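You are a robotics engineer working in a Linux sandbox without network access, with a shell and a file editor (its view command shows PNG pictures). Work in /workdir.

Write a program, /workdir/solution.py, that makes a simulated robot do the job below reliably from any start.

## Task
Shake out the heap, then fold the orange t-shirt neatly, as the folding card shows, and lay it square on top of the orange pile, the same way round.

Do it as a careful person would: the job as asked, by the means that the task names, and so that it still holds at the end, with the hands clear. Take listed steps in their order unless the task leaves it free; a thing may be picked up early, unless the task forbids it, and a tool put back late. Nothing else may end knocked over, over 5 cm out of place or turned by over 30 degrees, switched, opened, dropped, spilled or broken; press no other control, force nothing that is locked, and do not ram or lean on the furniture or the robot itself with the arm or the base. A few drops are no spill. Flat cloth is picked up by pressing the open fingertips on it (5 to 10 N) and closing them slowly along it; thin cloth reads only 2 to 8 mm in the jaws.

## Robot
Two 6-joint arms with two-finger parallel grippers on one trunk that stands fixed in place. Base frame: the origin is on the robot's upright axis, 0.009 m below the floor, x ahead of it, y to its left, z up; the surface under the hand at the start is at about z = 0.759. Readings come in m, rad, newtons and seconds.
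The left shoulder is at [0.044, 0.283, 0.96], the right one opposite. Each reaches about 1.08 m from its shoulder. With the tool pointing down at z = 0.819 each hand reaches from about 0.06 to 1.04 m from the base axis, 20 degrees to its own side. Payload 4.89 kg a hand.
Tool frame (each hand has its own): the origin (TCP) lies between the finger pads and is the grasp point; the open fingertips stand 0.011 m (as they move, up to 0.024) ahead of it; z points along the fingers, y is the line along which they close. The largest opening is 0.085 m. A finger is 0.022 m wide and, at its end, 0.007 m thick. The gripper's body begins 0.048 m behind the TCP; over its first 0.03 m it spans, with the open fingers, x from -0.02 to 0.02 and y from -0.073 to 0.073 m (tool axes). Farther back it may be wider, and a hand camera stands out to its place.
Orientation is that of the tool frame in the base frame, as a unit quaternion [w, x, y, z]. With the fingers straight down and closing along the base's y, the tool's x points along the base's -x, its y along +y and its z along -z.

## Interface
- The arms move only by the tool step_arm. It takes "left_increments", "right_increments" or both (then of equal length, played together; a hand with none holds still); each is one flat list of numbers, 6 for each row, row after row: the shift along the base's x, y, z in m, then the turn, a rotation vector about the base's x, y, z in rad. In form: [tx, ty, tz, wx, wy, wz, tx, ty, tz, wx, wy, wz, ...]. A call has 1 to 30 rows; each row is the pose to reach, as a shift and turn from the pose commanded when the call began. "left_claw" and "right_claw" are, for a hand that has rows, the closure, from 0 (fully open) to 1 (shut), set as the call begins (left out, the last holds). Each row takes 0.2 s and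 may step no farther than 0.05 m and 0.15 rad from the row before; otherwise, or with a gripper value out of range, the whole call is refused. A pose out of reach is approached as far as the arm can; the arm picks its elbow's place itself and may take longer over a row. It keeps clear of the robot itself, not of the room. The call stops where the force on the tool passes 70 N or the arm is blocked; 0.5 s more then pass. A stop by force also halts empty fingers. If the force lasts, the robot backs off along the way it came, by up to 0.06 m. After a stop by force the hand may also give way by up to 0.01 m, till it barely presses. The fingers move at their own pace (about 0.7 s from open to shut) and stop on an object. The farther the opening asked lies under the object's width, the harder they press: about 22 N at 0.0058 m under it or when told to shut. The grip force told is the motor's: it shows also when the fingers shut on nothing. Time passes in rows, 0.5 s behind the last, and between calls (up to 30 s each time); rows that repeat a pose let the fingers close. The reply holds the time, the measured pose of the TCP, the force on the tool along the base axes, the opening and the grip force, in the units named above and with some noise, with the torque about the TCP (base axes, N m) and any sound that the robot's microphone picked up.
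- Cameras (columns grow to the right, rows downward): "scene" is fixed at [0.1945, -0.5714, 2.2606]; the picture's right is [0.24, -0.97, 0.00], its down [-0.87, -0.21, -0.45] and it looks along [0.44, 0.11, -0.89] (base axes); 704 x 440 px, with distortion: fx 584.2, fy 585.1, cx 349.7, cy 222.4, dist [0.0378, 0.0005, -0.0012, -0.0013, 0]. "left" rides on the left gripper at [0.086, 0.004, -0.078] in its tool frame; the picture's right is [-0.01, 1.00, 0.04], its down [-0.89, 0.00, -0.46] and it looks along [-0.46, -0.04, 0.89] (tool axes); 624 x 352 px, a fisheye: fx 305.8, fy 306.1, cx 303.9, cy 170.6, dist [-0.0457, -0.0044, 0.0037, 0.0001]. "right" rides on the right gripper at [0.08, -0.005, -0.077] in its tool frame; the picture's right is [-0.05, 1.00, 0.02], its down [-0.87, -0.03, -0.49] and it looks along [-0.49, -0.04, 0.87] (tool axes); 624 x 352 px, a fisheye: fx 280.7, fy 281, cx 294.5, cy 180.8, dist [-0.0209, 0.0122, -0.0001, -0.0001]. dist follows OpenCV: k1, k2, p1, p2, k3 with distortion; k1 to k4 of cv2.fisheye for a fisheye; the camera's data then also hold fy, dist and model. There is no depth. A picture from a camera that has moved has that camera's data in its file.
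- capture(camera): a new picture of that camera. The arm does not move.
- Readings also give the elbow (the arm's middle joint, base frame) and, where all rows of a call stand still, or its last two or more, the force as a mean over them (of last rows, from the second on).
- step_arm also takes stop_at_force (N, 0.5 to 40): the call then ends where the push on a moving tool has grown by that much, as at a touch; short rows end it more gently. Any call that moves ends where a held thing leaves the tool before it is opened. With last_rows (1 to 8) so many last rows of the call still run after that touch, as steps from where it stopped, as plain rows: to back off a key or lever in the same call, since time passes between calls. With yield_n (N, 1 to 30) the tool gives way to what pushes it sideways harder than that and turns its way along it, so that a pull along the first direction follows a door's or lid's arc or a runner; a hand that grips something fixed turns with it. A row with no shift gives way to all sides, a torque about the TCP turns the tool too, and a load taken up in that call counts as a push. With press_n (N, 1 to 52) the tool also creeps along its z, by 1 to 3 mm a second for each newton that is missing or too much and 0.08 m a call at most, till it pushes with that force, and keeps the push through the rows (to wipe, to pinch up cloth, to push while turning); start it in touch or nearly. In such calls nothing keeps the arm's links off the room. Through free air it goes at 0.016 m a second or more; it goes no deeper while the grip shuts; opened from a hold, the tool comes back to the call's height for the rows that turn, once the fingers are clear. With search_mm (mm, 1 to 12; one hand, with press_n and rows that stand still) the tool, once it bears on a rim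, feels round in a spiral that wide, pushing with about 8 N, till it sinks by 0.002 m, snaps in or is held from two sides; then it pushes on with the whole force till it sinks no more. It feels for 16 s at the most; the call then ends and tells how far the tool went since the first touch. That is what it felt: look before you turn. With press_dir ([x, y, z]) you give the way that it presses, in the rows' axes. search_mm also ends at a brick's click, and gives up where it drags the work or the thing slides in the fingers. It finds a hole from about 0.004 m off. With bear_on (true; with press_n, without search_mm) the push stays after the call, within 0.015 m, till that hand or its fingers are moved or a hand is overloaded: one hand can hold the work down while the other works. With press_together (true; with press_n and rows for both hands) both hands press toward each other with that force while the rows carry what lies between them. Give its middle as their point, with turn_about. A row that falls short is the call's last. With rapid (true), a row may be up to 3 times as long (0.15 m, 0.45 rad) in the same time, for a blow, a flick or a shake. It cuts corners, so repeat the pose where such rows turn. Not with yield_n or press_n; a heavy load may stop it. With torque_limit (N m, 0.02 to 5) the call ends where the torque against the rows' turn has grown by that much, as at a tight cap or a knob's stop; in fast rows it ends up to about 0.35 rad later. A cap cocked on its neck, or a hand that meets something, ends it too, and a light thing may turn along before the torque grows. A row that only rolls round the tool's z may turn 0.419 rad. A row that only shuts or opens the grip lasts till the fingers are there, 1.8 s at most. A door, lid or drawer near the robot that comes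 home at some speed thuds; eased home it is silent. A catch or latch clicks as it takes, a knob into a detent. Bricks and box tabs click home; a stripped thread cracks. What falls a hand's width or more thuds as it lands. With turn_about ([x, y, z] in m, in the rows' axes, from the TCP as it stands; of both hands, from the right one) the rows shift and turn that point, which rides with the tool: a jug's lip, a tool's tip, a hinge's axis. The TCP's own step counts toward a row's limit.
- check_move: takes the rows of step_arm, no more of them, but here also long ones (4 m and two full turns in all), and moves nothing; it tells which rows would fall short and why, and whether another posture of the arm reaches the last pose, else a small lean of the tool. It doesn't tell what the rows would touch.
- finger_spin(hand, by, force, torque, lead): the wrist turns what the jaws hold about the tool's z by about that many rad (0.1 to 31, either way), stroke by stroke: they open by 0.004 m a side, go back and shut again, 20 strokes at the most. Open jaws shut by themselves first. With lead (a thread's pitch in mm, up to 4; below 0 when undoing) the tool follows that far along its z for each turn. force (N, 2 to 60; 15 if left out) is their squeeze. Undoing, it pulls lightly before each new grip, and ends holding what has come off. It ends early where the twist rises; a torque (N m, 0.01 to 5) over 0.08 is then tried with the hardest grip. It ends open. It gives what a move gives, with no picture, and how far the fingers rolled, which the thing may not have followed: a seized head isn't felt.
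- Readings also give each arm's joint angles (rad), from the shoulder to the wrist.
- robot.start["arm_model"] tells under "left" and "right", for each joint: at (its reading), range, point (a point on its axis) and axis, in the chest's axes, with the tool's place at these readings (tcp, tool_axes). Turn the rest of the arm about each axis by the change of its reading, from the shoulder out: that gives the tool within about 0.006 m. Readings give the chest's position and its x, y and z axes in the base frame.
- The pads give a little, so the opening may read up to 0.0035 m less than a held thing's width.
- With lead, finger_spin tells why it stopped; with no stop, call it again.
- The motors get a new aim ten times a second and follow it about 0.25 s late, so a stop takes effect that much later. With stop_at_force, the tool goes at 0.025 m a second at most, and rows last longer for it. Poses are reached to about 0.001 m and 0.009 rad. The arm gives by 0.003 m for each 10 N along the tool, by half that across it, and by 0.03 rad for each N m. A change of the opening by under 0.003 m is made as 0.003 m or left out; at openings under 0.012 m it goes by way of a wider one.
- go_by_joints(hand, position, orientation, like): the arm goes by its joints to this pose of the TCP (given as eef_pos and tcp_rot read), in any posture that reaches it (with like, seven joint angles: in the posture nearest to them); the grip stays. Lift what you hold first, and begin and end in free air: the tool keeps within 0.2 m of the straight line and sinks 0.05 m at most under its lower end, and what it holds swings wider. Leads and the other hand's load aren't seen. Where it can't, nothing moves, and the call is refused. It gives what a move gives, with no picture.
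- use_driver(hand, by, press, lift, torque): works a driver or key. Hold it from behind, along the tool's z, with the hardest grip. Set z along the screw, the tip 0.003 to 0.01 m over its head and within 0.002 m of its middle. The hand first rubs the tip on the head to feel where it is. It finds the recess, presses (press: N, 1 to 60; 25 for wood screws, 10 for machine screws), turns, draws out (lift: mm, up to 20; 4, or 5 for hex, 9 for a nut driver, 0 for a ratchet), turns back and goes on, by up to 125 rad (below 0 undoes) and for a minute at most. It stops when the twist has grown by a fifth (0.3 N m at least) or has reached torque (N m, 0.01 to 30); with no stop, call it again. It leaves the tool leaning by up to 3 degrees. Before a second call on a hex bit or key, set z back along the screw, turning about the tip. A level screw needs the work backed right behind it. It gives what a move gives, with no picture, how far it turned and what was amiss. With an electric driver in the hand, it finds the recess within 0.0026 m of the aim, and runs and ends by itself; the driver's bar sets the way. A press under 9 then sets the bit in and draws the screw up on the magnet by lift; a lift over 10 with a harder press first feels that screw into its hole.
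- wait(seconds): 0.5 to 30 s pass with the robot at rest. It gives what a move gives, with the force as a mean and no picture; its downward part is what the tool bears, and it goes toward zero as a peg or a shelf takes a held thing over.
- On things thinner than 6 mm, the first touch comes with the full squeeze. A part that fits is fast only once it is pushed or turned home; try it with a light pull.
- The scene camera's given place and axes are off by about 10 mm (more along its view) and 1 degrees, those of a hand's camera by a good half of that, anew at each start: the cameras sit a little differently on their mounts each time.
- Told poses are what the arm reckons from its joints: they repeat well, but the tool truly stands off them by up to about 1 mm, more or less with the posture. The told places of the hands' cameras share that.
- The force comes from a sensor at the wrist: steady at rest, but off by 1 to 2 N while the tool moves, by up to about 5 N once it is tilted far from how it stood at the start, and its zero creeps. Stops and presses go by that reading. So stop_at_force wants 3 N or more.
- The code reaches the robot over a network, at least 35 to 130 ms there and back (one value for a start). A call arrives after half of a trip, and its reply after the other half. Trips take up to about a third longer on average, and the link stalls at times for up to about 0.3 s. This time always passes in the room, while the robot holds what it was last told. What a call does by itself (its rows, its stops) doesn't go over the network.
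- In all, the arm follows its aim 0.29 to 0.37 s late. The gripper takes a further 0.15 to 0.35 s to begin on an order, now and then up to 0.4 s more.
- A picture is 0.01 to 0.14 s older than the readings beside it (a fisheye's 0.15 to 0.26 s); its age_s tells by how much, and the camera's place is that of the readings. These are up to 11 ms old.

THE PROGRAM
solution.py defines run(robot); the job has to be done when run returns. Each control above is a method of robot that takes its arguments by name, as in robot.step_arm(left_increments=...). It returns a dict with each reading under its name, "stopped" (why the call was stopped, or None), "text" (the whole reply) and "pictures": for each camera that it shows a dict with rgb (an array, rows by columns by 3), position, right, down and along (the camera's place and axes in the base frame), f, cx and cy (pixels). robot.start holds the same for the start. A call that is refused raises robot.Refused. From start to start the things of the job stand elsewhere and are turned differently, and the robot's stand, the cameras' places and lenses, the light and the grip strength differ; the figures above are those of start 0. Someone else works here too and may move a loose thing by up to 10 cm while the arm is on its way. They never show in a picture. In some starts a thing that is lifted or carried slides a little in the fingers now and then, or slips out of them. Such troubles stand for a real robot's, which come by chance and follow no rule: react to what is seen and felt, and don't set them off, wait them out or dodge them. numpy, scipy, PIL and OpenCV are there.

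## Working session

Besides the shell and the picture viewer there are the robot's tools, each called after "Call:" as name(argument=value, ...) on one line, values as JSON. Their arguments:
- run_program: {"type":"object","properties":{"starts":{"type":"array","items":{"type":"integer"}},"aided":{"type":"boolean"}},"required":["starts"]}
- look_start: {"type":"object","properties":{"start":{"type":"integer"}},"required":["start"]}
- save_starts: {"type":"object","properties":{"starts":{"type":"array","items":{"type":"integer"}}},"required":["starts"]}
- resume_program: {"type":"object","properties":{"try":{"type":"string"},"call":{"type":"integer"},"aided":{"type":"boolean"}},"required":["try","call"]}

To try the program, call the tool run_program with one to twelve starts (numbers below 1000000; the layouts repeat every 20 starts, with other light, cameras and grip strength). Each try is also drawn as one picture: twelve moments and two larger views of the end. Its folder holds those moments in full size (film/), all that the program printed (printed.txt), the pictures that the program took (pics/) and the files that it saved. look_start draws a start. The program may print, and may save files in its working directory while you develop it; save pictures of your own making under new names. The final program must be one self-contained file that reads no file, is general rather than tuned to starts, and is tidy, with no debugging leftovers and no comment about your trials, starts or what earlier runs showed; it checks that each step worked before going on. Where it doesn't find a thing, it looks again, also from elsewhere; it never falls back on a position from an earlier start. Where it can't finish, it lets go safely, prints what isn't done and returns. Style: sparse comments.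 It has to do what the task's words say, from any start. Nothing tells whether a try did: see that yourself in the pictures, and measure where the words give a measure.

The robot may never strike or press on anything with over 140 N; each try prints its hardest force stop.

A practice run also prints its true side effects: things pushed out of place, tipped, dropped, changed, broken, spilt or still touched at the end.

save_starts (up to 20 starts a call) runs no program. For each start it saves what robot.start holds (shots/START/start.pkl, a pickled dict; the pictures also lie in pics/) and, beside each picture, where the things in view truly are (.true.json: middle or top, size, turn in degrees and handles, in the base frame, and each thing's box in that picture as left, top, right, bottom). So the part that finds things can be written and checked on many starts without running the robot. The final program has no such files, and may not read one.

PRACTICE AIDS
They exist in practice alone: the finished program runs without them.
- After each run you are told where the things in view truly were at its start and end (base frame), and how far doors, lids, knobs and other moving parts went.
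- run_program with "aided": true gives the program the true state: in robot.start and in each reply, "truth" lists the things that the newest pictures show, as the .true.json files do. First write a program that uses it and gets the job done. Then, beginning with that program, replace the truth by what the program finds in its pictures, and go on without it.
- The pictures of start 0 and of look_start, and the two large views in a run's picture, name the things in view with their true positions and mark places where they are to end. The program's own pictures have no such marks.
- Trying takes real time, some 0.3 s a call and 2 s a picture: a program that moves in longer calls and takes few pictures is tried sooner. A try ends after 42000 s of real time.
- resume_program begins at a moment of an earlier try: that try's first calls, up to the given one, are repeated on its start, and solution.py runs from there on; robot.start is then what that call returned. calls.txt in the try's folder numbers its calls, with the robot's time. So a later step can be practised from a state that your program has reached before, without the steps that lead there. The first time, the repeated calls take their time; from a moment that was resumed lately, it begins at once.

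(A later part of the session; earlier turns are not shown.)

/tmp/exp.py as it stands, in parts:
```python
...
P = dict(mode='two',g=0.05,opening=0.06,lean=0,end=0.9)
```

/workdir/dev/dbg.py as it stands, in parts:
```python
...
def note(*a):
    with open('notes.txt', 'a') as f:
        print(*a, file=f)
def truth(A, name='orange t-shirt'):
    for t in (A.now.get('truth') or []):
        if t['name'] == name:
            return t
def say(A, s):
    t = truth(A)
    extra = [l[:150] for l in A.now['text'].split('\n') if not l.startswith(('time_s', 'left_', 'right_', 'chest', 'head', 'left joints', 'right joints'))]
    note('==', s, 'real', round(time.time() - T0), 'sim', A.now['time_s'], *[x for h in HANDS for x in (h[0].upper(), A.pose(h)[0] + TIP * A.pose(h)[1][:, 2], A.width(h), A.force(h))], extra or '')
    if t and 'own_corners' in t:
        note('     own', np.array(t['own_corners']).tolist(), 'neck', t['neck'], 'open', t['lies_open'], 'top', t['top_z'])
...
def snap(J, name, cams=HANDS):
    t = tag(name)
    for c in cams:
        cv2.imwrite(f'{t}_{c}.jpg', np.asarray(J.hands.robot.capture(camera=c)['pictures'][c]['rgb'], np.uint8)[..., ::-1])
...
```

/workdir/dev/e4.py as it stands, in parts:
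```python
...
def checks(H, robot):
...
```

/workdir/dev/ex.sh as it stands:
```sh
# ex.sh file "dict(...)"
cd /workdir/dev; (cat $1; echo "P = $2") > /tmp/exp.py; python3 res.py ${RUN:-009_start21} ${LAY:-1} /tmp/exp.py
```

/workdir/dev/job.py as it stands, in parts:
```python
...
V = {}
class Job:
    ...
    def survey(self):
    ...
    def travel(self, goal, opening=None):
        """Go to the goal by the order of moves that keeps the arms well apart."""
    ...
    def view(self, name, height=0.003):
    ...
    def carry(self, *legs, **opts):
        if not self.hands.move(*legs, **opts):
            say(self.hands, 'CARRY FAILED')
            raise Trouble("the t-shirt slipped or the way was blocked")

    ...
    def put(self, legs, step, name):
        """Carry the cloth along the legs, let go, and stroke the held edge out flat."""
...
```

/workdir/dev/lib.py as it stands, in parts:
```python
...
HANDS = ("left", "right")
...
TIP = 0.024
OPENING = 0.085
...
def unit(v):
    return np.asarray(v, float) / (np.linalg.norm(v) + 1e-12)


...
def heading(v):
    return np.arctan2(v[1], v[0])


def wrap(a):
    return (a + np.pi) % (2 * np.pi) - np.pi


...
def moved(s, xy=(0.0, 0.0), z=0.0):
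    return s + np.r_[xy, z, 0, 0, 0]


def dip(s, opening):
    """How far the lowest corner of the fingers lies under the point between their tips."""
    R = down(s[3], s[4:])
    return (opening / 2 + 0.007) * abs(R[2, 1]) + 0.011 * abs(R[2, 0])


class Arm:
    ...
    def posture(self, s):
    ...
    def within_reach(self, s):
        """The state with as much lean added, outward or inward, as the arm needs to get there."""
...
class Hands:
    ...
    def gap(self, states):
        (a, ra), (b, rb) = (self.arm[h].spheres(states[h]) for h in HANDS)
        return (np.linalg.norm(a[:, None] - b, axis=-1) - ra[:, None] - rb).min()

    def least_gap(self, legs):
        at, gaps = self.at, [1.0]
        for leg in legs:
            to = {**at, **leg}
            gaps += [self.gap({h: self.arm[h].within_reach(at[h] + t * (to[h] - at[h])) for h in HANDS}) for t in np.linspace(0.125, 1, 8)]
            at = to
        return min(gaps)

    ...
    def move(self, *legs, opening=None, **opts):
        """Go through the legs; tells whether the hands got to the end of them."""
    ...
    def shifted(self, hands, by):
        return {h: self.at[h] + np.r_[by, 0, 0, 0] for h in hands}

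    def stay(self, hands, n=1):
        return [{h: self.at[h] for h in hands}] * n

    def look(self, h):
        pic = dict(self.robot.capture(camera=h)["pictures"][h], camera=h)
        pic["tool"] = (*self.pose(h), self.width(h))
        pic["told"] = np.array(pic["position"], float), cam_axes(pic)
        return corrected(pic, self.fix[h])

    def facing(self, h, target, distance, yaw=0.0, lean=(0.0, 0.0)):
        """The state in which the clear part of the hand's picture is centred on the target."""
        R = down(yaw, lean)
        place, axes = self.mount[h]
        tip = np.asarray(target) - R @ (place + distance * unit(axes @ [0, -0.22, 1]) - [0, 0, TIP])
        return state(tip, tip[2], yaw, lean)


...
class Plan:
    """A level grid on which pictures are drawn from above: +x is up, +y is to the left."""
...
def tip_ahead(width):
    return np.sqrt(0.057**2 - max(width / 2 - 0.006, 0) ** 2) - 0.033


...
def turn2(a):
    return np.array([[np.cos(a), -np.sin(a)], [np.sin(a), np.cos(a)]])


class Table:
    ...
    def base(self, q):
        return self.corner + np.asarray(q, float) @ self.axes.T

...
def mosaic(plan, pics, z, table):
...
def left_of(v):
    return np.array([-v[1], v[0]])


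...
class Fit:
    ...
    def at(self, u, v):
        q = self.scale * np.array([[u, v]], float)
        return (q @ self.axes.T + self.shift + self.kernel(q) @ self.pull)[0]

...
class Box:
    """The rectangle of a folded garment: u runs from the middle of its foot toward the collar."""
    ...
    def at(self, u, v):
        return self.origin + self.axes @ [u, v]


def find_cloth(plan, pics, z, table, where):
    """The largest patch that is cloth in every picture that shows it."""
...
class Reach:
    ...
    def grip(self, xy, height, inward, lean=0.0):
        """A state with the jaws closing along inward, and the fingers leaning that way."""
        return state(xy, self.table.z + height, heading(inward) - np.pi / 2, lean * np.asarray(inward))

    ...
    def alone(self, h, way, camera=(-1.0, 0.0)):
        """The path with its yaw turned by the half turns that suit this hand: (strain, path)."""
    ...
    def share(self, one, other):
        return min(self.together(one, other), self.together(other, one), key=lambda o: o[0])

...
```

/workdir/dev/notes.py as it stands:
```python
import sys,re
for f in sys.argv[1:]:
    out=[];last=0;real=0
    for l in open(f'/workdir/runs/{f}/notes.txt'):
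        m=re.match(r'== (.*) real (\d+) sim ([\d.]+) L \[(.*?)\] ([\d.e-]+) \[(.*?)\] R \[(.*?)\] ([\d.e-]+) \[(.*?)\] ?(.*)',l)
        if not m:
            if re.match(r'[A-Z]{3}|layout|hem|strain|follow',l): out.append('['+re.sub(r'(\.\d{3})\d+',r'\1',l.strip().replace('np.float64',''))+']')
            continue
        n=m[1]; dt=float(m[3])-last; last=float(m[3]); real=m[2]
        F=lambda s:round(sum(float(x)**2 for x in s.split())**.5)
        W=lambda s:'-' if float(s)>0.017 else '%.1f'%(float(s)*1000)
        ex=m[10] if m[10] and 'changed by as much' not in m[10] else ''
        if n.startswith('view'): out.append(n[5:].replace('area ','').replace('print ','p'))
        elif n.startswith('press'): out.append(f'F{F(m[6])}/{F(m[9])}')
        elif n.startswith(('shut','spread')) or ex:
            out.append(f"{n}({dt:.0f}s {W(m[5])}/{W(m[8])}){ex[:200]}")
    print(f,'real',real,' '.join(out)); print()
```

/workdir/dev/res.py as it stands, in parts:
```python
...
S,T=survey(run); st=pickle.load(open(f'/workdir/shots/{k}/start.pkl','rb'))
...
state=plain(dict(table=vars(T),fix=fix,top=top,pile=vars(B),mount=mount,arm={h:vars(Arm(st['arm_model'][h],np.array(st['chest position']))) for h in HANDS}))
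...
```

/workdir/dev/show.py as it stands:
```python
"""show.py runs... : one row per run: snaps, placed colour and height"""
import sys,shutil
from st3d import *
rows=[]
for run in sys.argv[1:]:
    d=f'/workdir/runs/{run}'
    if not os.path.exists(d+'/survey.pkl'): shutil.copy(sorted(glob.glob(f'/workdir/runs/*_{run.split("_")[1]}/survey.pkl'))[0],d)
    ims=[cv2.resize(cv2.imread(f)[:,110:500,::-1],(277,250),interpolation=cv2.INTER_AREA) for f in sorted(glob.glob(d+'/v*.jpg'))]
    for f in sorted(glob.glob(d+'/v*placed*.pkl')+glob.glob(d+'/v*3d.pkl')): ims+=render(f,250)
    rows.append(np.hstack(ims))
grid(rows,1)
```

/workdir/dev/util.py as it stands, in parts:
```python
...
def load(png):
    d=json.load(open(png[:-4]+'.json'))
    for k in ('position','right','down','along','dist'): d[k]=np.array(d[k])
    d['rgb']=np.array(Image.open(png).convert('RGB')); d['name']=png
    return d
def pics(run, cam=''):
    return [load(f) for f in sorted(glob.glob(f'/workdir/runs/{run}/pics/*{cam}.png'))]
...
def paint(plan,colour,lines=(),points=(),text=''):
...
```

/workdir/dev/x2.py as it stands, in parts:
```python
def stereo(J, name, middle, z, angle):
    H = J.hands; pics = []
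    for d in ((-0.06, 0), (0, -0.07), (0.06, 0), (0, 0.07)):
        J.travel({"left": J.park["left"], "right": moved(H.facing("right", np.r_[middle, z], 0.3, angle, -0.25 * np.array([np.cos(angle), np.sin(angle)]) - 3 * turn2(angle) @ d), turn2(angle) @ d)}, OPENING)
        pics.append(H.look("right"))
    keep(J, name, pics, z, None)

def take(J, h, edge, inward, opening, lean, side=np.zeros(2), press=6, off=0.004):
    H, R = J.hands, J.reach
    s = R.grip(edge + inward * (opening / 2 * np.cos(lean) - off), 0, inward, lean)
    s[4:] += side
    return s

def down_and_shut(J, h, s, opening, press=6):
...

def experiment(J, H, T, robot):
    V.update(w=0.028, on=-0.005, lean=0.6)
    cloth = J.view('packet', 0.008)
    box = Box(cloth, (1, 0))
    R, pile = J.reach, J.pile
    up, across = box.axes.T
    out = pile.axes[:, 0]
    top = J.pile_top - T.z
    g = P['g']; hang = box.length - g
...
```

```bash
cd /workdir/dev && python3 - <<'EOF'
s=open('x2.py').read()
open('xc.py','w').write(s[:s.index('def experiment')]+'''
def hang_view(J, back=0.2):
    H = J.hands
    target = H.at['right'][:3] - [0, 0, 0.08]
    d = unit(target[:2] - H.arm['left'].base[:2] + [0, back])
    J.travel({'left': H.facing('left', target, 0.36, heading(d), 0.8 * d)})
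    snap(J, 'hang', ('left', 'right'))
''')
EOF
sed -i 's/(cat \$1;/(cat xc.py $1;/' ex.sh
cat > x3.py <<'EOF'
def experiment(J, H, T, robot):
    V.update(w=0.028, on=-0.005, lean=0.6)
    cloth = J.view('packet', 0.008)
    box = Box(cloth, (1, 0))
    R, pile = J.reach, J.pile
    up, across = box.axes.T
    out = -pile.axes[:, 0]
    top = J.pile_top - T.z
    note('box', box.origin, box.length)
    g = P['inset'] + P['opening']; hang = box.length - g
    end = pile.at(hang + (pile.length - box.length) / 2, 0)
    first = take(J, "right", box.at(box.length - P['inset'], 0), -up, P['opening'], P['lean'], off=0)
    first[3] = wrap(first[3])
    turn = wrap(heading(out) - heading(-up)) - np.pi
    down_and_shut(J, "right", first, P['opening'], P.get('press', 9))
    snap(J, 'shut', ('right',))
    lay = [R.grip(end + out * d, top + height, out, lean) for d, height, lean in
           ((hang + 0.02, hang + 0.05, 0), (hang + 0.015, hang + 0.005, 0), (0.055, 0.06, P['end'] / 2), (0, 0.012, P['end']))]
    plain = np.r_[first[:2], T.z, first[3], 0, 0]
    way = [moved(plain, -0.6 * hang * up, 0.75 * hang), moved(plain, -0.85 * hang * up, top + hang + 0.05)] + [np.r_[s[:3], first[3] + turn, s[4:]] for s in lay]
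    legs = [{"right": s} for s in way]
    J.carry(*(dict(leg, step=0.035) for leg in legs[:2]))
    say(H, 'up')
    if truth(H)['neck'][2] < T.z + 0.08:
        snap(J, 'miss', ('right',)); return
    hang_view(J)
    J.carry(dict(legs[2], left=J.park['left']))
    J.carry(*(dict(leg, step=P.get('step', 0.025)) for leg in legs[3:]))
    say(H, 'laid')
    snap(J, 'laid', ('right',))
    s = way[-1]
    H.move(legs[-1], legs[-1], dict({"right": moved(s, -(g + 0.015) * out, 0.0)}, step=0.02), {"right": moved(s, -(g + 0.02) * out, 0.13)}, opening=0.024)
    say(H, 'released')
    stereo(J, 'placed', pile.middle, J.pile_top + 0.02, 0)
EOF
sh ex.sh x3.py "dict(inset=0.03,opening=0.036,lean=0.05,end=0.6)"
cat > last.sh <<'EOF'
cd /workdir/dev; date; R=$(ls ../runs | tail -${1:-1}); python3 notes.py $R; for r in $R; do grep -A12 Traceback ../runs/$r/notes.txt; done; python3 show.py $R
EOF
```

```text
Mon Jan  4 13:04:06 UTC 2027
```

Call:
resume_program(try="009_start21", call=124, aided=true)

```text
start 21: the program ran to its end; ended at 247 s after 11 calls; force stops 0; side effects: club tee is still touched; picture: runs/013_start21/film.png
truly, at the start (base frame, m): orange t-shirt middle [0.742, 0.011, 0.79], its own corners (two of the hem, then the upper outer ends) [[0.82, -0.002, 0.76], [0.748, 0.006, 0.76], [0.716, 0.118, 0.759], [0.778, -0.076, 0.759]], the middle of its top edge [0.666, 0.052, 0.763], 20% lying open; folded orange t-shirt middle [0.441, -0.507, 0.788]; folded orange t-shirt middle [0.441, -0.507, 0.768]; light switch rocker middle [1.002, 0.005, 1.201], turned to 7.0 degrees (shut -7.0, open 7.0)
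truly, at the end (base frame, m): orange t-shirt middle [0.575, -0.087, 0.837], its own corners (two of the hem, then the upper outer ends) [[0.587, -0.092, 0.883], [0.556, -0.081, 0.972], [0.61, -0.055, 0.77], [0.613, -0.128, 0.772]], the middle of its top edge [0.685, -0.087, 0.76], 19% lying open
truly, parts that move: light switch rocker turns from -7 (shut) to 7 (open) degrees: 7 at the start, 7 to 7 on the way, 7 at the end
```

```bash
sh /workdir/dev/last.sh
```

```text
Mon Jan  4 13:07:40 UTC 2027
013_start21 real 150 v01_packet 0.0377 p0 F1/10 shut(6s -/5.1)
```

View /workdir/pics/a.png

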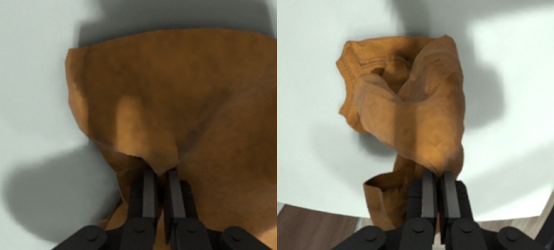

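```bash
cd /workdir/dev && cat > x4.py <<'EOF'
def experiment(J, H, T, robot):
    V.update(w=0.028, on=-0.005, lean=0.6)
    cloth = J.view('packet', 0.008)
    box = Box(cloth, (1, 0))
    R, pile = J.reach, J.pile
    up, across = box.axes.T
    out, side = pile.axes.T
    top = J.pile_top - T.z
    g = 0.02; hang = box.length - g
    end = pile.at(g + (pile.length - box.length) / 2, -P.get('v', 0))
    d = unit([-0.45, -0.9])
    J.park['left'] = H.facing('left', np.r_[pile.at(0.14, 0), J.pile_top + 0.04], 0.4, heading(d), 0.55 * d)
    watch = J.park['left']; J.park['left'] = H.at['left']
    first = take(J, "right", box.at(0, P.get('v', 0)), up, P['opening'], P['lean'])
    first[3] = wrap(first[3] + np.pi)
    yaw = first[3] + wrap(heading(out) - heading(up)) - np.pi
    down_and_shut(J, "right", first, P['opening'], P.get('press', 6))
    def at(x, z, lean=0, y=0, twist=0, step=0.03):
        return {"right": state(end + out * x + side * y, J.pile_top + z, yaw + twist, lean * out), "step": step}
    carry = P['carry']
    plain = np.r_[first[:2], T.z, first[3], carry * up]
    J.carry(dict(right=moved(plain, P['fwd'] * hang * up, 0.75 * hang), step=0.035), dict(right=moved(plain, (P['fwd'] + 0.15) * hang * up, top + hang + 0.04)))
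    J.carry(at(hang + 0.04, hang + 0.04, -carry, step=0.047))
    J.travel({'left': watch})
    for style in P['styles']:
        snap(J, 'hang', ('left',))
        if style == 'plain':
            J.carry(at(hang + 0.035, hang - 0.01, -carry), at(0.11, 0.1, -carry), at(0.05, 0.055, 0.2), at(0, 0.014, 0.6))
        if style == 'long':
            J.carry(at(hang + 0.08, hang - 0.02), at(0.13, 0.08, 0.3), at(0.03, 0.05, 0.6), at(0, 0.014, 0.6))
        if style == 'fast':
            J.carry(at(hang + 0.04, hang + 0.01, 0.3))
            J.carry(at(0.01, 0.03, 0.6, step=0.14), at(0, 0.014, 0.6), rapid=True)
        if style == 'wiggle':
            J.carry(at(hang + 0.03, hang - 0.01), *[at(0.01 + z, z, 0.2, 0.03 * (-1) ** i, step=0.047) for i, z in enumerate(np.linspace(0.16, 0.06, 4))], at(0, 0.014, 0.6))
        say(H, 'laid')
        snap(J, 'laid', ('left',))
        if style != P['styles'][-1]:
            J.carry(at(0.08, 0.1, 0, step=0.047), at(hang + 0.04, hang + 0.03, step=0.047))
    s = H.at['right']
    H.move({"right": s}, {"right": s}, dict({"right": moved(s, -0.03 * out, 0.0)}, step=0.02), {"right": moved(s, -0.03 * out, 0.13)}, opening=0.024)
    say(H, 'released')
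    stereo(J, 'placed', pile.middle, J.pile_top + 0.02, 0)
EOF
python3 - <<'EOF'
s=open('/workdir/dev/show.py').read()
s=s.replace("cv2.resize(cv2.imread(f)[:,110:500,::-1],(277,250),interpolation=cv2.INTER_AREA)","(cv2.resize(cv2.imread(f)[:,110:500,::-1],(277,250),interpolation=cv2.INTER_AREA) if 'right' in f else cv2.resize(cv2.imread(f)[219::-1,404:204:-1,::-1],(227,250)))")
s=s.replace("    rows.append(np.hstack(ims))","    rows+=[np.hstack(ims[i:i+8]) for i in range(0,len(ims),8)]")
open('/workdir/dev/show.py','w').write(s)
EOF
sh ex.sh x4.py "dict(opening=0.04,lean=0.2,carry=0.9,fwd=0.3,styles=['plain','fast','long','wiggle'])"
```

```text
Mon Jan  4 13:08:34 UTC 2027
```

Call:
resume_program(try="009_start21", call=124, aided=true)

```text
start 21: the program ran to its end; ended at 290 s after 37 calls; force stops 0; side effects: none; picture: runs/014_start21/film.png
truly, at the start (base frame, m): orange t-shirt middle [0.742, 0.011, 0.79], its own corners (two of the hem, then the upper outer ends) [[0.82, -0.002, 0.76], [0.748, 0.006, 0.76], [0.716, 0.118, 0.759], [0.778, -0.076, 0.759]], the middle of its top edge [0.666, 0.052, 0.763], 20% lying open; folded orange t-shirt middle [0.441, -0.507, 0.788]; folded orange t-shirt middle [0.441, -0.507, 0.768]; light switch rocker middle [1.002, 0.005, 1.201], turned to 7.0 degrees (shut -7.0, open 7.0)
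truly, at the end (base frame, m): orange t-shirt middle [0.42, -0.512, 0.81], its own corners (two of the hem, then the upper outer ends) [[0.537, -0.466, 0.809], [0.517, -0.539, 0.805], [0.439, -0.547, 0.808], [0.475, -0.443, 0.817]], the middle of its top edge [0.52, -0.504, 0.8], 24% lying open; folded orange t-shirt middle [0.437, -0.508, 0.787]; folded orange t-shirt middle [0.44, -0.508, 0.768]
truly, parts that move: light switch rocker turns from -7 (shut) to 7 (open) degrees: 7 at the start, 7 to 7 on the way, 7 at the end
```

```bash
sh /workdir/dev/last.sh
```

```text
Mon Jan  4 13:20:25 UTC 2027
014_start21 real 675 v01_packet 0.0376 p0 F1/3 shut(2s -/5.1) released(3s -/-)["right hand out of reach, approached as far as the arm can: row 7 (row 7: the arm would meet the robot's body; short by 0.007 m and 0.122 rad)"] v10_placed None pNone
```

View /workdir/pics/a.png

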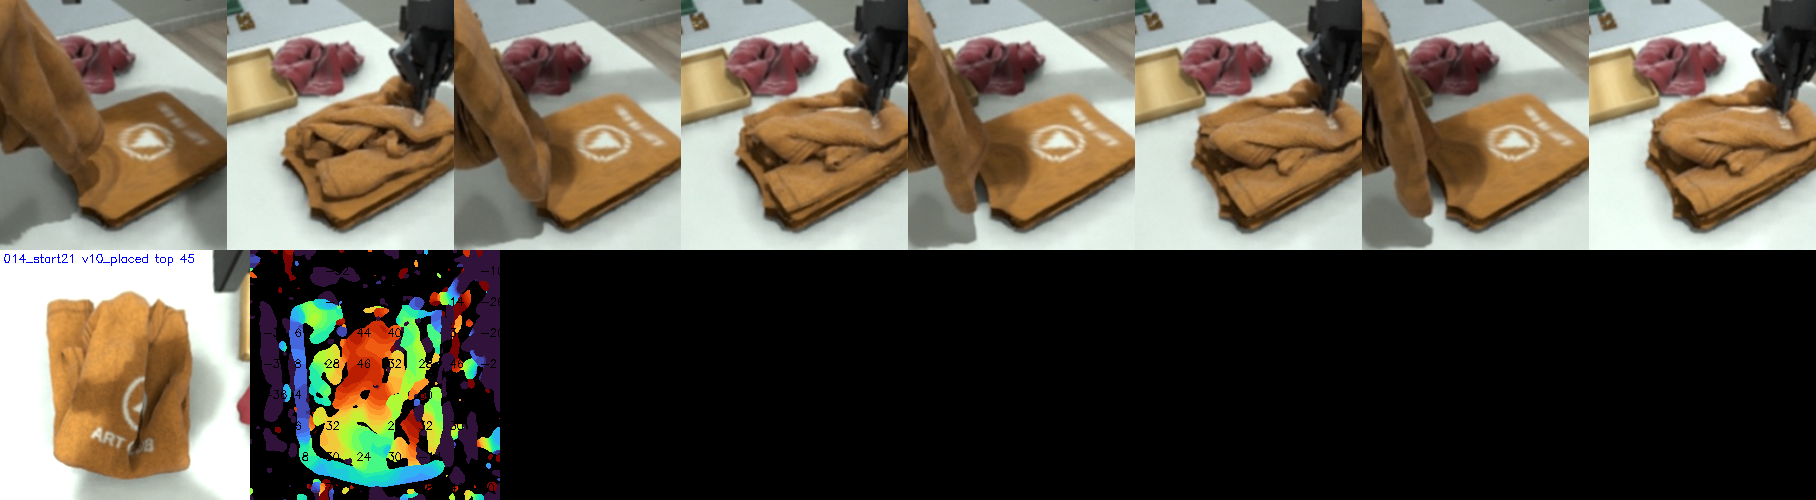

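```bash
cd /workdir/dev && cat >> xc.py <<'EOF'

def bite(J, grips, opening, press=6, park=True):
    H = J.hands
    over = lambda height: {h: moved(s, z=height + dip(H.arm[h].within_reach(s), opening)) for h, s in grips.items()}
    J.travel({**J.park, **over(0.12)}, opening)
    H.move(over(0.03), dict(over(0.001 - TIP + tip_ahead(opening)), step=0.011), opening=opening)
    H.move(*H.stay(grips, 3), press_n=press)
    say(H, 'press')
    H.move(*H.stay(grips), press_n=press, opening=0)
    say(H, 'shut')

def twist(J, box, middle, turn):
    H, T = J.hands, J.table
    a = J.reach.grip(box.middle, 0.012 - TIP + tip_ahead(OPENING), box.axes[:, 0])
    strain, (a, b) = J.reach.alone("right", [a, np.r_[middle, a[2], a[3] + turn, 0, 0]])
    J.travel({**J.park, "right": moved(a, z=0.1)}, OPENING)
    H.move({"right": moved(a, z=0.03)}, dict(right=a, step=0.012))
    H.move(*H.stay(["right"], 3), press_n=4)
    say(H, 'press')
    b[2] = H.at["right"][2]
    H.move({"right": b})
    say(H, 'press2')
    H.move(H.shifted(["right"], (0, 0, 0.1)))
    J.around = middle

def turn_over(J, box, foot, out, top=0.0):
    H, R = J.hands, J.reach
    up, across = box.axes.T
    g = 0.018; hang = box.length - g; half = box.width / 2 - 0.028
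    ways = []
    turn = wrap(heading(-out) - heading(up))
    for v in (half, -half):
        first = take(J, None, box.at(0, v), up, 0.04, 0.2)
        plain = np.r_[first[:4], 0, 0]
        end = foot + g * out - v * left_of(out)
        lay = [R.grip(end + out * d, top + height, out, lean) for d, height, lean in ((hang + 0.035, hang + 0.04, 0), (hang + 0.02, hang, 0), (0.055, 0.06, 0.3), (0, 0.012, 0.6))]
        ways.append([first, moved(plain, 0.6 * hang * up, 0.75 * hang), moved(plain, 0.85 * hang * up, top + hang + 0.04)] + [np.r_[s[:3], first[3] + turn, s[4:]] for s in lay])
    strain, legs = R.share(*ways)
    note('strain', strain, H.least_gap(legs), legs)
    assert min(H.gap({h: H.arm[h].within_reach(l[h]) for h in HANDS}) for l in legs) > 0.01
    bite(J, legs[0], 0.04)
    J.carry(*(dict(leg, step=0.04) for leg in legs[1:4]))
    snap(J, 'hang', ('right',))
    J.put(legs[4:], 0.03, 'turned')
    J.around = foot + 0.1 * out

def tow(J, cloth, box, opening, lean, height, step=0.025):
    H, R, pile, T = J.hands, J.reach, J.pile, J.table
    way = unit(pile.middle - box.middle)
    n = way @ pile.axes
    q = n * min(np.array([box.length, box.width]) / 2 / np.abs(n))
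    inward = -box.axes @ n
    first = take(J, None, box.middle + box.axes @ q, inward, opening, lean)
    g = opening / 2
    top = J.pile_top - T.z
    end = pile.middle + pile.axes @ q - g * way
    yaw = first[3] + wrap(pile.angle - box.angle)
    at = lambda xy, z, lean: state(xy, T.z + z, yaw, -lean * way)
    strain, path = R.alone("right", [first, at(first[:2], height, 0.3), at(end - 0.13 * way, height, 0.5), at(end - 0.04 * way, top + 0.045, 0.6), at(end, top + 0.014, 0.6)])
    legs = [{"right": s} for s in path]
    bite(J, legs[0], opening)
    snap(J, 'bitten', ('right',))
    J.carry(dict(legs[1], step=step))
    say(H, 'up')
    snap(J, 'up', ('right',))
    J.carry(*(dict(leg, step=step) for leg in legs[2:]))
    say(H, 'laid')
    snap(J, 'laid', ('right',))
    s = path[-1]
    H.move(legs[-1], legs[-1], dict(right=moved(s, (g + 0.03) * way), step=0.015), {"right": moved(s, (g + 0.035) * way, 0.13)}, opening=0.03)
    say(H, 'released')
EOF
cat > x5.py <<'EOF'
def experiment(J, H, T, robot):
    V.update(w=0.028, on=-0.005, lean=0.6)
    cloth = J.view('packet', 0.008)
    box = Box(cloth, (1, 0))
    pile = J.pile
    twist(J, box, np.array([0.53, -0.06]), np.pi)
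    cloth = J.view('packet_twisted', 0.008)
    box = Box(cloth, (-1, 0))
    note('BOX', box.middle, box.angle, box.length, box.width, box.excess, box.fill)
    turn_over(J, box, pile.origin + [0, 0.28], pile.axes[:, 0])
    cloth = J.view('packet_turned', 0.008)
    box = Box(cloth, pile.axes[:, 0])
    note('BOX', box.middle, box.angle, box.length, box.width, box.excess, box.fill)
    tow(J, cloth, box, 0.05, 0.17, 0.095)
    stereo(J, 'placed', pile.middle, J.pile_top + 0.02, 0)
EOF
python3 - <<'EOF'
s=open('/workdir/dev/show.py').read()
s=s.replace("    for f in sorted(glob.glob(d+'/v*placed","""    for f in sorted(glob.glob(d+'/v*packet_*.pkl')):
        V=pickle.load(open(f,'rb')); c=np.array(V['truth']['corners'])[:,:2].mean(0); plan=Plan(c-0.16,c+0.16,0.32/250)
        ims.append(paint(plan,mosaic(plan,V['pics'],V['z'],survey(run)[1])[0],text=os.path.basename(f)+' %d'%(1000*(V['truth']['top_z']-survey(run)[1].z))))
    for f in sorted(glob.glob(d+'/v*placed""").replace("glob.glob(d+'/v*.jpg'))]","glob.glob(d+'/v*.jpg')) if 'held_left' not in f]").replace("i+8]","i+7]").replace("len(ims),8)","len(ims),7)")
open('/workdir/dev/show.py','w').write(s)
EOF
sh ex.sh x5.py "{}"
```

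```text
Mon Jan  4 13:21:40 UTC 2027
```

Call:
resume_program(try="009_start21", call=124, aided=true)

```text
start 21: the program ran to its end; ended at 304 s after 46 calls; force stops 0; side effects: none; picture: runs/015_start21/film.png
truly, at the start (base frame, m): orange t-shirt middle [0.742, 0.011, 0.79], its own corners (two of the hem, then the upper outer ends) [[0.82, -0.002, 0.76], [0.748, 0.006, 0.76], [0.716, 0.118, 0.759], [0.778, -0.076, 0.759]], the middle of its top edge [0.666, 0.052, 0.763], 20% lying open; folded orange t-shirt middle [0.441, -0.507, 0.788]; folded orange t-shirt middle [0.441, -0.507, 0.768]; light switch rocker middle [1.002, 0.005, 1.201], turned to 7.0 degrees (shut -7.0, open 7.0)
truly, at the end (base frame, m): orange t-shirt middle [0.422, -0.485, 0.812], its own corners (two of the hem, then the upper outer ends) [[0.512, -0.434, 0.799], [0.51, -0.502, 0.799], [0.45, -0.516, 0.814], [0.443, -0.439, 0.802]], the middle of its top edge [0.528, -0.479, 0.8], 21% lying open; folded orange t-shirt middle [0.443, -0.53, 0.791]; folded orange t-shirt middle [0.442, -0.523, 0.768]
truly, parts that move: light switch rocker turns from -7 (shut) to 7 (open) degrees: 7 at the start, 7 to 7 on the way, 7 at the end
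```

```bash
sh /workdir/dev/last.sh | cut -c1-1500 | sed 's/\[{.*}\]//'
```

```text
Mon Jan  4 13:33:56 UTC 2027
015_start21 real 693 v01_packet 0.0376 p0 F1/3 F1/2 v02_packet_twisted 0.0372 p0 [BOX [ 0.542 -0.051] 2.860 0.217 0.169 0.003 1.011] [strain 2.845 0.037 ] F4/5 shut(2s 5.9/6.2) v05_packet_turned 0.0365 p6868 [BOX [ 0.407 -0.233] 0.020 0.213 0.170 0.006 1.002] F1/7 shut(3s -/6.2) v09_placed None pNone
```

View /workdir/pics/a.png

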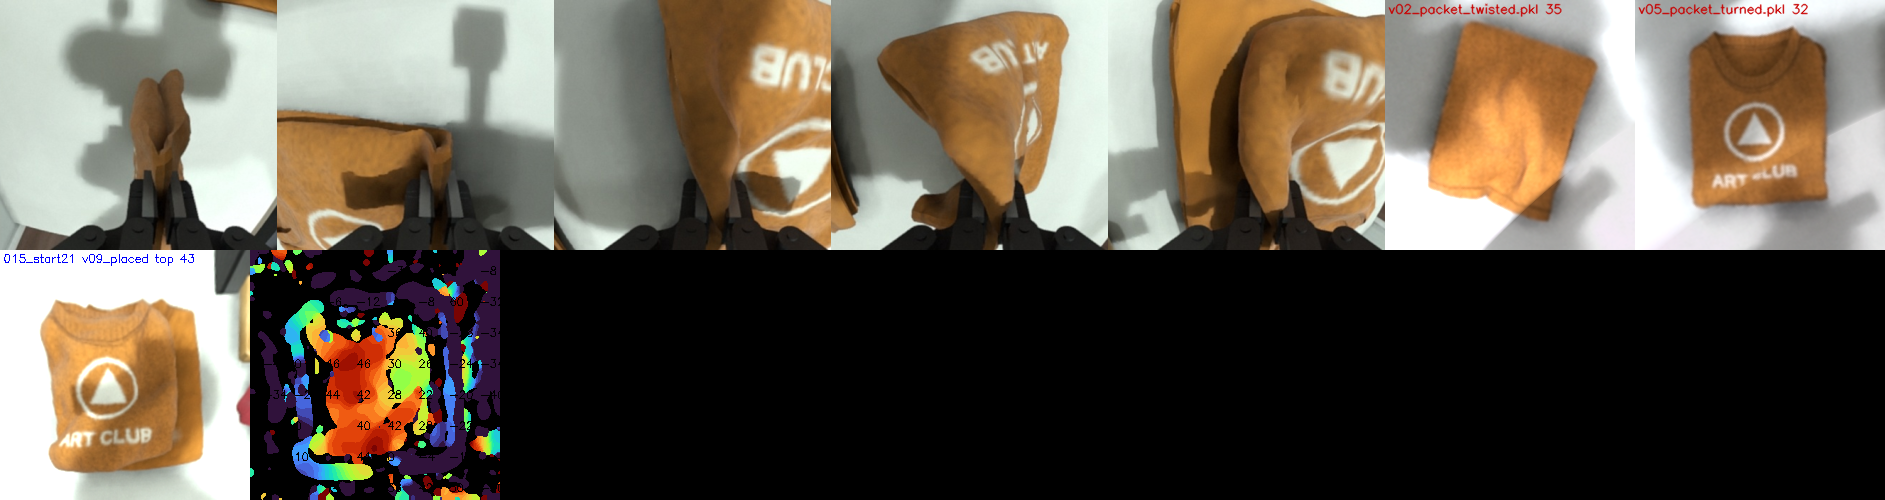

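```bash
cd /workdir/dev && cat >> xc.py <<'EOF'

def piles(H):
    note('PILES', *[(t['centre'], t['top_z']) for t in H.now.get('truth') or [] if 'orange' in t['name']])

def slide(J, box, middle, turn, top, force=5):
    H, T = J.hands, J.table
    a = J.reach.grip(box.middle, top - TIP + tip_ahead(OPENING), box.axes[:, P.get('axis', 0)])
    strain, (a, b) = J.reach.alone("right", [a, np.r_[middle, a[2], a[3] + turn, 0, 0]])
    J.travel({**J.park, "right": moved(a, z=0.1)}, OPENING)
    H.move({"right": moved(a, z=0.02)}, dict(right=moved(a, z=-0.008), step=0.012))
    H.move(*H.stay(["right"], 6), press_n=force)
    say(H, 'press')
    for t in ((0.5, 1) if abs(turn) > 2.5 else (1,)):
        s = a + t * (b - a); s[2] = H.at["right"][2]
        H.move(dict(right=s, step=0.03), press_n=force)
    say(H, 'press2')
    snap(J, 'slid', ('right',))
    H.move(H.shifted(["right"], (0, 0, 0.1)))

def see_pile(J, middle, z, toward):
    H = J.hands; pics = []
    for yaw in (0, 1.5):
        J.travel({"left": J.park["left"], "right": H.facing("right", np.r_[middle, z], 0.36, yaw)}, OPENING)
        pics.append(H.look("right"))
    piles(H)
    cloth = find_cloth(Plan(middle - 0.17, middle + 0.17, 0.001), pics, z - 0.005, J.table, True)
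    box = Box(cloth, toward)
    note('BOX', box.middle, box.angle, box.length, box.width, box.excess, box.fill)
    return box
EOF
cat > x6.py <<'EOF'
def experiment(J, H, T, robot):
    V.update(w=0.028, on=-0.005, lean=0.6)
    cloth = J.view('packet', 0.008)
    box = Box(cloth, (1, 0))
    home = J.pile; top = J.pile_top - T.z
    J.around = np.array([0.55, 0.03])
    slide(J, box, J.around, np.pi, 0.02)
    station = np.array([0.55, -0.24])
    slide(J, home, station, 0.6, top)
    pile = J.pile = see_pile(J, station, J.pile_top, turn2(0.6) @ home.axes[:, 0])
    cloth = J.view('packet_twisted', 0.008)
    box = Box(cloth, (-1, 0))
    note('BOX', box.middle, box.angle, box.length, box.width, box.excess, box.fill)
    turn_over(J, box, pile.origin, pile.axes[:, 0], top)
    stack = see_pile(J, station, J.pile_top + 0.012, pile.axes[:, 0])
    snap(J, 'on', ('right',))
    slide(J, pile, home.middle, wrap(home.angle - pile.angle), top + 0.02)
    stack = see_pile(J, home.middle, J.pile_top + 0.012, home.axes[:, 0])
    stereo(J, 'placed', home.middle, J.pile_top + 0.02, 0)
    J.travel({"right": H.facing("right", np.r_[home.middle, J.pile_top], 0.3, -1.5, (0, -0.7))})
    snap(J, 'side', ('right',))
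EOF
sh ex.sh x6.py "{}"; sed -i 's/python3 notes.py $R;/python3 notes.py $R | sed "s#\\[{.*}\\]##";/' last.sh
```

```text
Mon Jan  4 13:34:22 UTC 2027
```

Call:
resume_program(try="009_start21", call=124, aided=true)

```text
start 21: the program ran to its end; ended at 328 s after 61 calls; force stops 0; side effects: none; picture: runs/016_start21/film.png
truly, at the start (base frame, m): orange t-shirt middle [0.742, 0.011, 0.79], its own corners (two of the hem, then the upper outer ends) [[0.82, -0.002, 0.76], [0.748, 0.006, 0.76], [0.716, 0.118, 0.759], [0.778, -0.076, 0.759]], the middle of its top edge [0.666, 0.052, 0.763], 20% lying open; folded orange t-shirt middle [0.441, -0.507, 0.788]; folded orange t-shirt middle [0.441, -0.507, 0.768]; light switch rocker middle [1.002, 0.005, 1.201], turned to 7.0 degrees (shut -7.0, open 7.0)
truly, at the end (base frame, m): orange t-shirt middle [0.436, -0.496, 0.804], its own corners (two of the hem, then the upper outer ends) [[0.541, -0.461, 0.797], [0.543, -0.503, 0.81], [0.465, -0.533, 0.81], [0.454, -0.46, 0.812]], the middle of its top edge [0.533, -0.48, 0.8], 24% lying open; folded orange t-shirt middle [0.468, -0.477, 0.785]; folded orange t-shirt middle [0.47, -0.477, 0.767]; red drape middle [0.389, -0.775, 0.777], its own corners [[0.356, -0.759, 0.759], [0.31, -0.827, 0.776], [0.462, -0.833, 0.759], [0.411, -0.686, 0.759]], 28% lying open
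truly, parts that move: light switch rocker turns from -7 (shut) to 7 (open) degrees: 7 at the start, 7 to 7 on the way, 7 at the end
```

```bash
sh /workdir/dev/last.sh
```

```text
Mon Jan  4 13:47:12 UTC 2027
016_start21 real 723 v01_packet 0.0377 p0 F1/3 F1/5 F1/2 F1/3 [PILES ([0.573, 0.035, 0.771], 0.794) ([0.552, -0.245, 0.787], 0.799) ([0.552, -0.248, 0.768], 0.779)] [BOX [ 0.546 -0.248] 0.609 0.204 0.172 0.008 0.991] v04_packet_twisted 0.0359 p0 [BOX [0.562 0.041] 2.913 0.218 0.162 0.004 1.013] [strain 2.800 0.021 ] F4/7 shut(2s 5.9/5.9) released(2s -/-)['left hand out of reach, approached as far as the arm can: row 4 (row 4: the arm would meet the other arm; short by 0.004 m and 0.0 rad)'] [PILES ([0.536, -0.259, 0.809], 0.829) ([0.552, -0.246, 0.786], 0.799) ([0.552, -0.248, 0.768], 0.778)] [BOX [ 0.543 -0.252] 0.623 0.216 0.170 0.009 0.997] F2/2 F1/3 [PILES ([0.436, -0.496, 0.804], 0.835) ([0.468, -0.477, 0.785], 0.8) ([0.47, -0.477, 0.767], 0.779)] [BOX [ 0.45  -0.487] 0.194 0.220 0.176 0.009 0.988] v09_placed None pNone
```

View /workdir/pics/a.png

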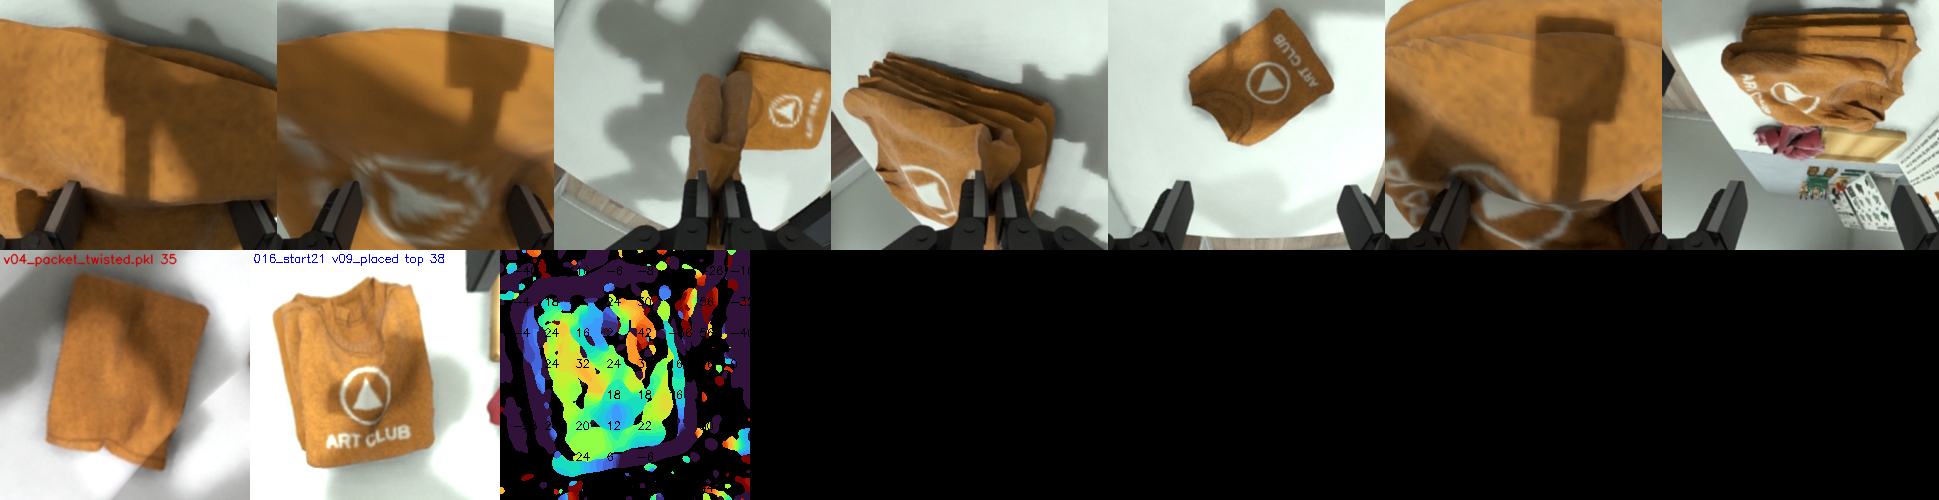

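```bash
cd /workdir/dev && python3 - <<'EOF'
import sys,re; sys.path.insert(0,'/workdir/dev')
from util import *; from lib import *
np.set_printoptions(precision=2,suppress=True,linewidth=200)
class Rb: start=pickle.load(open('/workdir/shots/1/start.pkl','rb'))
H=Hands(Rb)
C=pickle.load(open('../runs/010_start21/checks.pkl','rb'))
print(C[50][-1][:400])
for h,az,z,yaw,S,t in C:
    if h!='right': continue
    m=re.search(r"row (\d+): ([^;]*);",t)
    if not m: print(az,z,yaw,'ok',end=' | '); continue
    s=S[int(m[1])-1]; q=H.arm[h].posture(s); b=H.arm[h].base
    print('\n',az,z,yaw,m[2][-14:],'tip',s[:3]-b,'lean',s[4:],'wrist',q['links'][4][1]-b,'end',q['links'][2][1]-b,'cam',q['links'][6][1]-b,end=' ')
EOF
```

```text
right hand would fall short: row 22, 23, 24, 25 (row 22: the arm would meet the robot's body; short by 0.004 m and 0.0 rad; no clear posture reaches the last pose from here; it does with the tool turned by [0.07, 0.244, 0.0] rad about the base axes)

 -60 0.78 -1.57  the shoulder) tip [ 0.2  -0.35 -0.18] lean [0. 0.] wrist [ 0.2  -0.35  0.09] end [ 0.05 -0.27  0.09] cam [ 0.27 -0.3  -0.07] -60 0.78 0 ok | -60 0.78 1.57 ok | 
 -60 0.9 -1.57  the shoulder) tip [ 0.2  -0.35 -0.06] lean [0. 0.] wrist [ 0.2  -0.35  0.21] end [ 0.05 -0.27  0.21] cam [ 0.27 -0.3   0.05] 
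 -60 0.9 0 e robot's body tip [ 0.09 -0.16 -0.06] lean [0. 0.] wrist [ 0.09 -0.16  0.21] end [-0.01 -0.03  0.21] cam [ 0.05 -0.09  0.05] 
 -60 0.9 1.57 e robot's body tip [ 0.09 -0.16 -0.06] lean [0. 0.] wrist [ 0.09 -0.16  0.21] end [-0.01 -0.03  0.21] cam [ 0.02 -0.21  0.05] 
 -60 1.05 -1.57  the shoulder) tip [ 0.2  -0.35  0.09] lean [0. 0.] wrist [ 0.2  -0.35  0.36] end [ 0.05 -0.27  0.36] cam [ 0.27 -0.3   0.2 ] -60 1.05 0 ok | -60 1.05 1.57 ok | -30 0.78 -1.57 ok | -30 0.78 0 ok | -30 0.78 1.57 ok | 
 -30 0.9 -1.57 e robot's body tip [ 0.16 -0.09 -0.06] lean [0. 0.] wrist [ 0.16 -0.09  0.21] end [ 0.01 -0.03  0.21] cam [ 0.21 -0.02  0.05] 
 -30 0.9 0 e robot's body tip [ 0.16 -0.09 -0.06] lean [0. 0.] wrist [ 0.16 -0.09  0.21] end [ 0.01 -0.03  0.21] cam [ 0.09 -0.05  0.05] 
 -30 0.9 1.57 e robot's body tip [ 0.16 -0.09 -0.06] lean [0. 0.] wrist [ 0.16 -0.09  0.21] end [ 0.01 -0.03  0.21] cam [ 0.12 -0.17  0.05] -30 1.05 -1.57 ok | -30 1.05 0 ok | -30 1.05 1.57 ok | 0 0.78 -1.57 ok | 0 0.78 0 ok | 0 0.78 1.57 ok | 
 0 0.9 -1.57 e robot's body tip [ 0.2  -0.   -0.06] lean [0. 0.] wrist [ 0.2  -0.    0.21] end [ 0.04 -0.03  0.21] cam [0.2  0.08 0.05] 
 0 0.9 0 e robot's body tip [ 0.2  -0.   -0.06] lean [0. 0.] wrist [ 0.2  -0.    0.21] end [ 0.04 -0.03  0.21] cam [ 0.11 -0.    0.05] 
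 0 0.9 1.57 e robot's body tip [ 0.2  -0.   -0.06] lean [0. 0.] wrist [ 0.2  -0.    0.21] end [ 0.04 -0.03  0.21] cam [ 0.2  -0.08  0.05] 
 0 1.05 -1.57 e robot's body tip [ 0.2  -0.    0.09] lean [0. 0.] wrist [ 0.2  -0.    0.36] end [ 0.04 -0.03  0.36] cam [0.2  0.08 0.2 ] 
 0 1.05 0 e robot's body tip [ 0.2  -0.    0.09] lean [0. 0.] wrist [ 0.2  -0.    0.36] end [ 0.04 -0.03  0.36] cam [ 0.11 -0.    0.2 ] 
 0 1.05 1.57 e robot's body tip [ 0.2  -0.    0.09] lean [0. 0.] wrist [ 0.2  -0.    0.36] end [ 0.04 -0.03  0.36] cam [ 0.2  -0.08  0.2 ] 30 0.78 -1.57 ok | 30 0.78 0 ok | 30 0.78 1.57 ok | 
 30 0.9 -1.57 e robot's body tip [ 0.16  0.09 -0.06] lean [0. 0.] wrist [0.16 0.09 0.21] end [ 0.03 -0.01  0.21] cam [0.12 0.17 0.05] 
 30 0.9 0 e robot's body tip [ 0.16  0.09 -0.06] lean [0. 0.] wrist [0.16 0.09 0.21] end [ 0.03 -0.01  0.21] cam [0.09 0.05 0.05] 
 30 0.9 1.57 e robot's body tip [ 0.16  0.09 -0.06] lean [0. 0.] wrist [0.16 0.09 0.21] end [ 0.03 -0.01  0.21] cam [0.21 0.02 0.05] 30 1.05 -1.57 ok | 30 1.05 0 ok | 30 1.05 1.57 ok | 
 60 0.78 -1.57 e robot's body tip [ 0.14  0.23 -0.18] lean [-0.03 -0.06] wrist [0.14 0.25 0.09] end [0.13 0.08 0.09] cam [ 0.07  0.28 -0.07] 
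 60 0.78 0 e robot's body tip [ 0.15  0.26 -0.18] lean [0. 0.] wrist [0.15 0.26 0.09] end [0.14 0.09 0.09] cam [ 0.11  0.19 -0.07] 
 60 0.78 1.57 e robot's body tip [ 0.14  0.23 -0.18] lean [-0.03 -0.06] wrist [0.14 0.25 0.09] end [0.13 0.08 0.09] cam [ 0.21  0.2  -0.07] 
 60 0.9 -1.57 e robot's body tip [ 0.09  0.16 -0.06] lean [0. 0.] wrist [0.09 0.16 0.21] end [0.03 0.01 0.21] cam [0.02 0.21 0.05] 
 60 0.9 0 e robot's body tip [ 0.09  0.16 -0.06] lean [0. 0.] wrist [0.09 0.16 0.21] end [0.03 0.01 0.21] cam [0.05 0.09 0.05] 
 60 0.9 1.57 e robot's body tip [ 0.09  0.16 -0.06] lean [0. 0.] wrist [0.09 0.16 0.21] end [0.03 0.01 0.21] cam [0.17 0.12 0.05] 60 1.05 -1.57 ok | 60 1.05 0 ok | 60 1.05 1.57 ok | 
```

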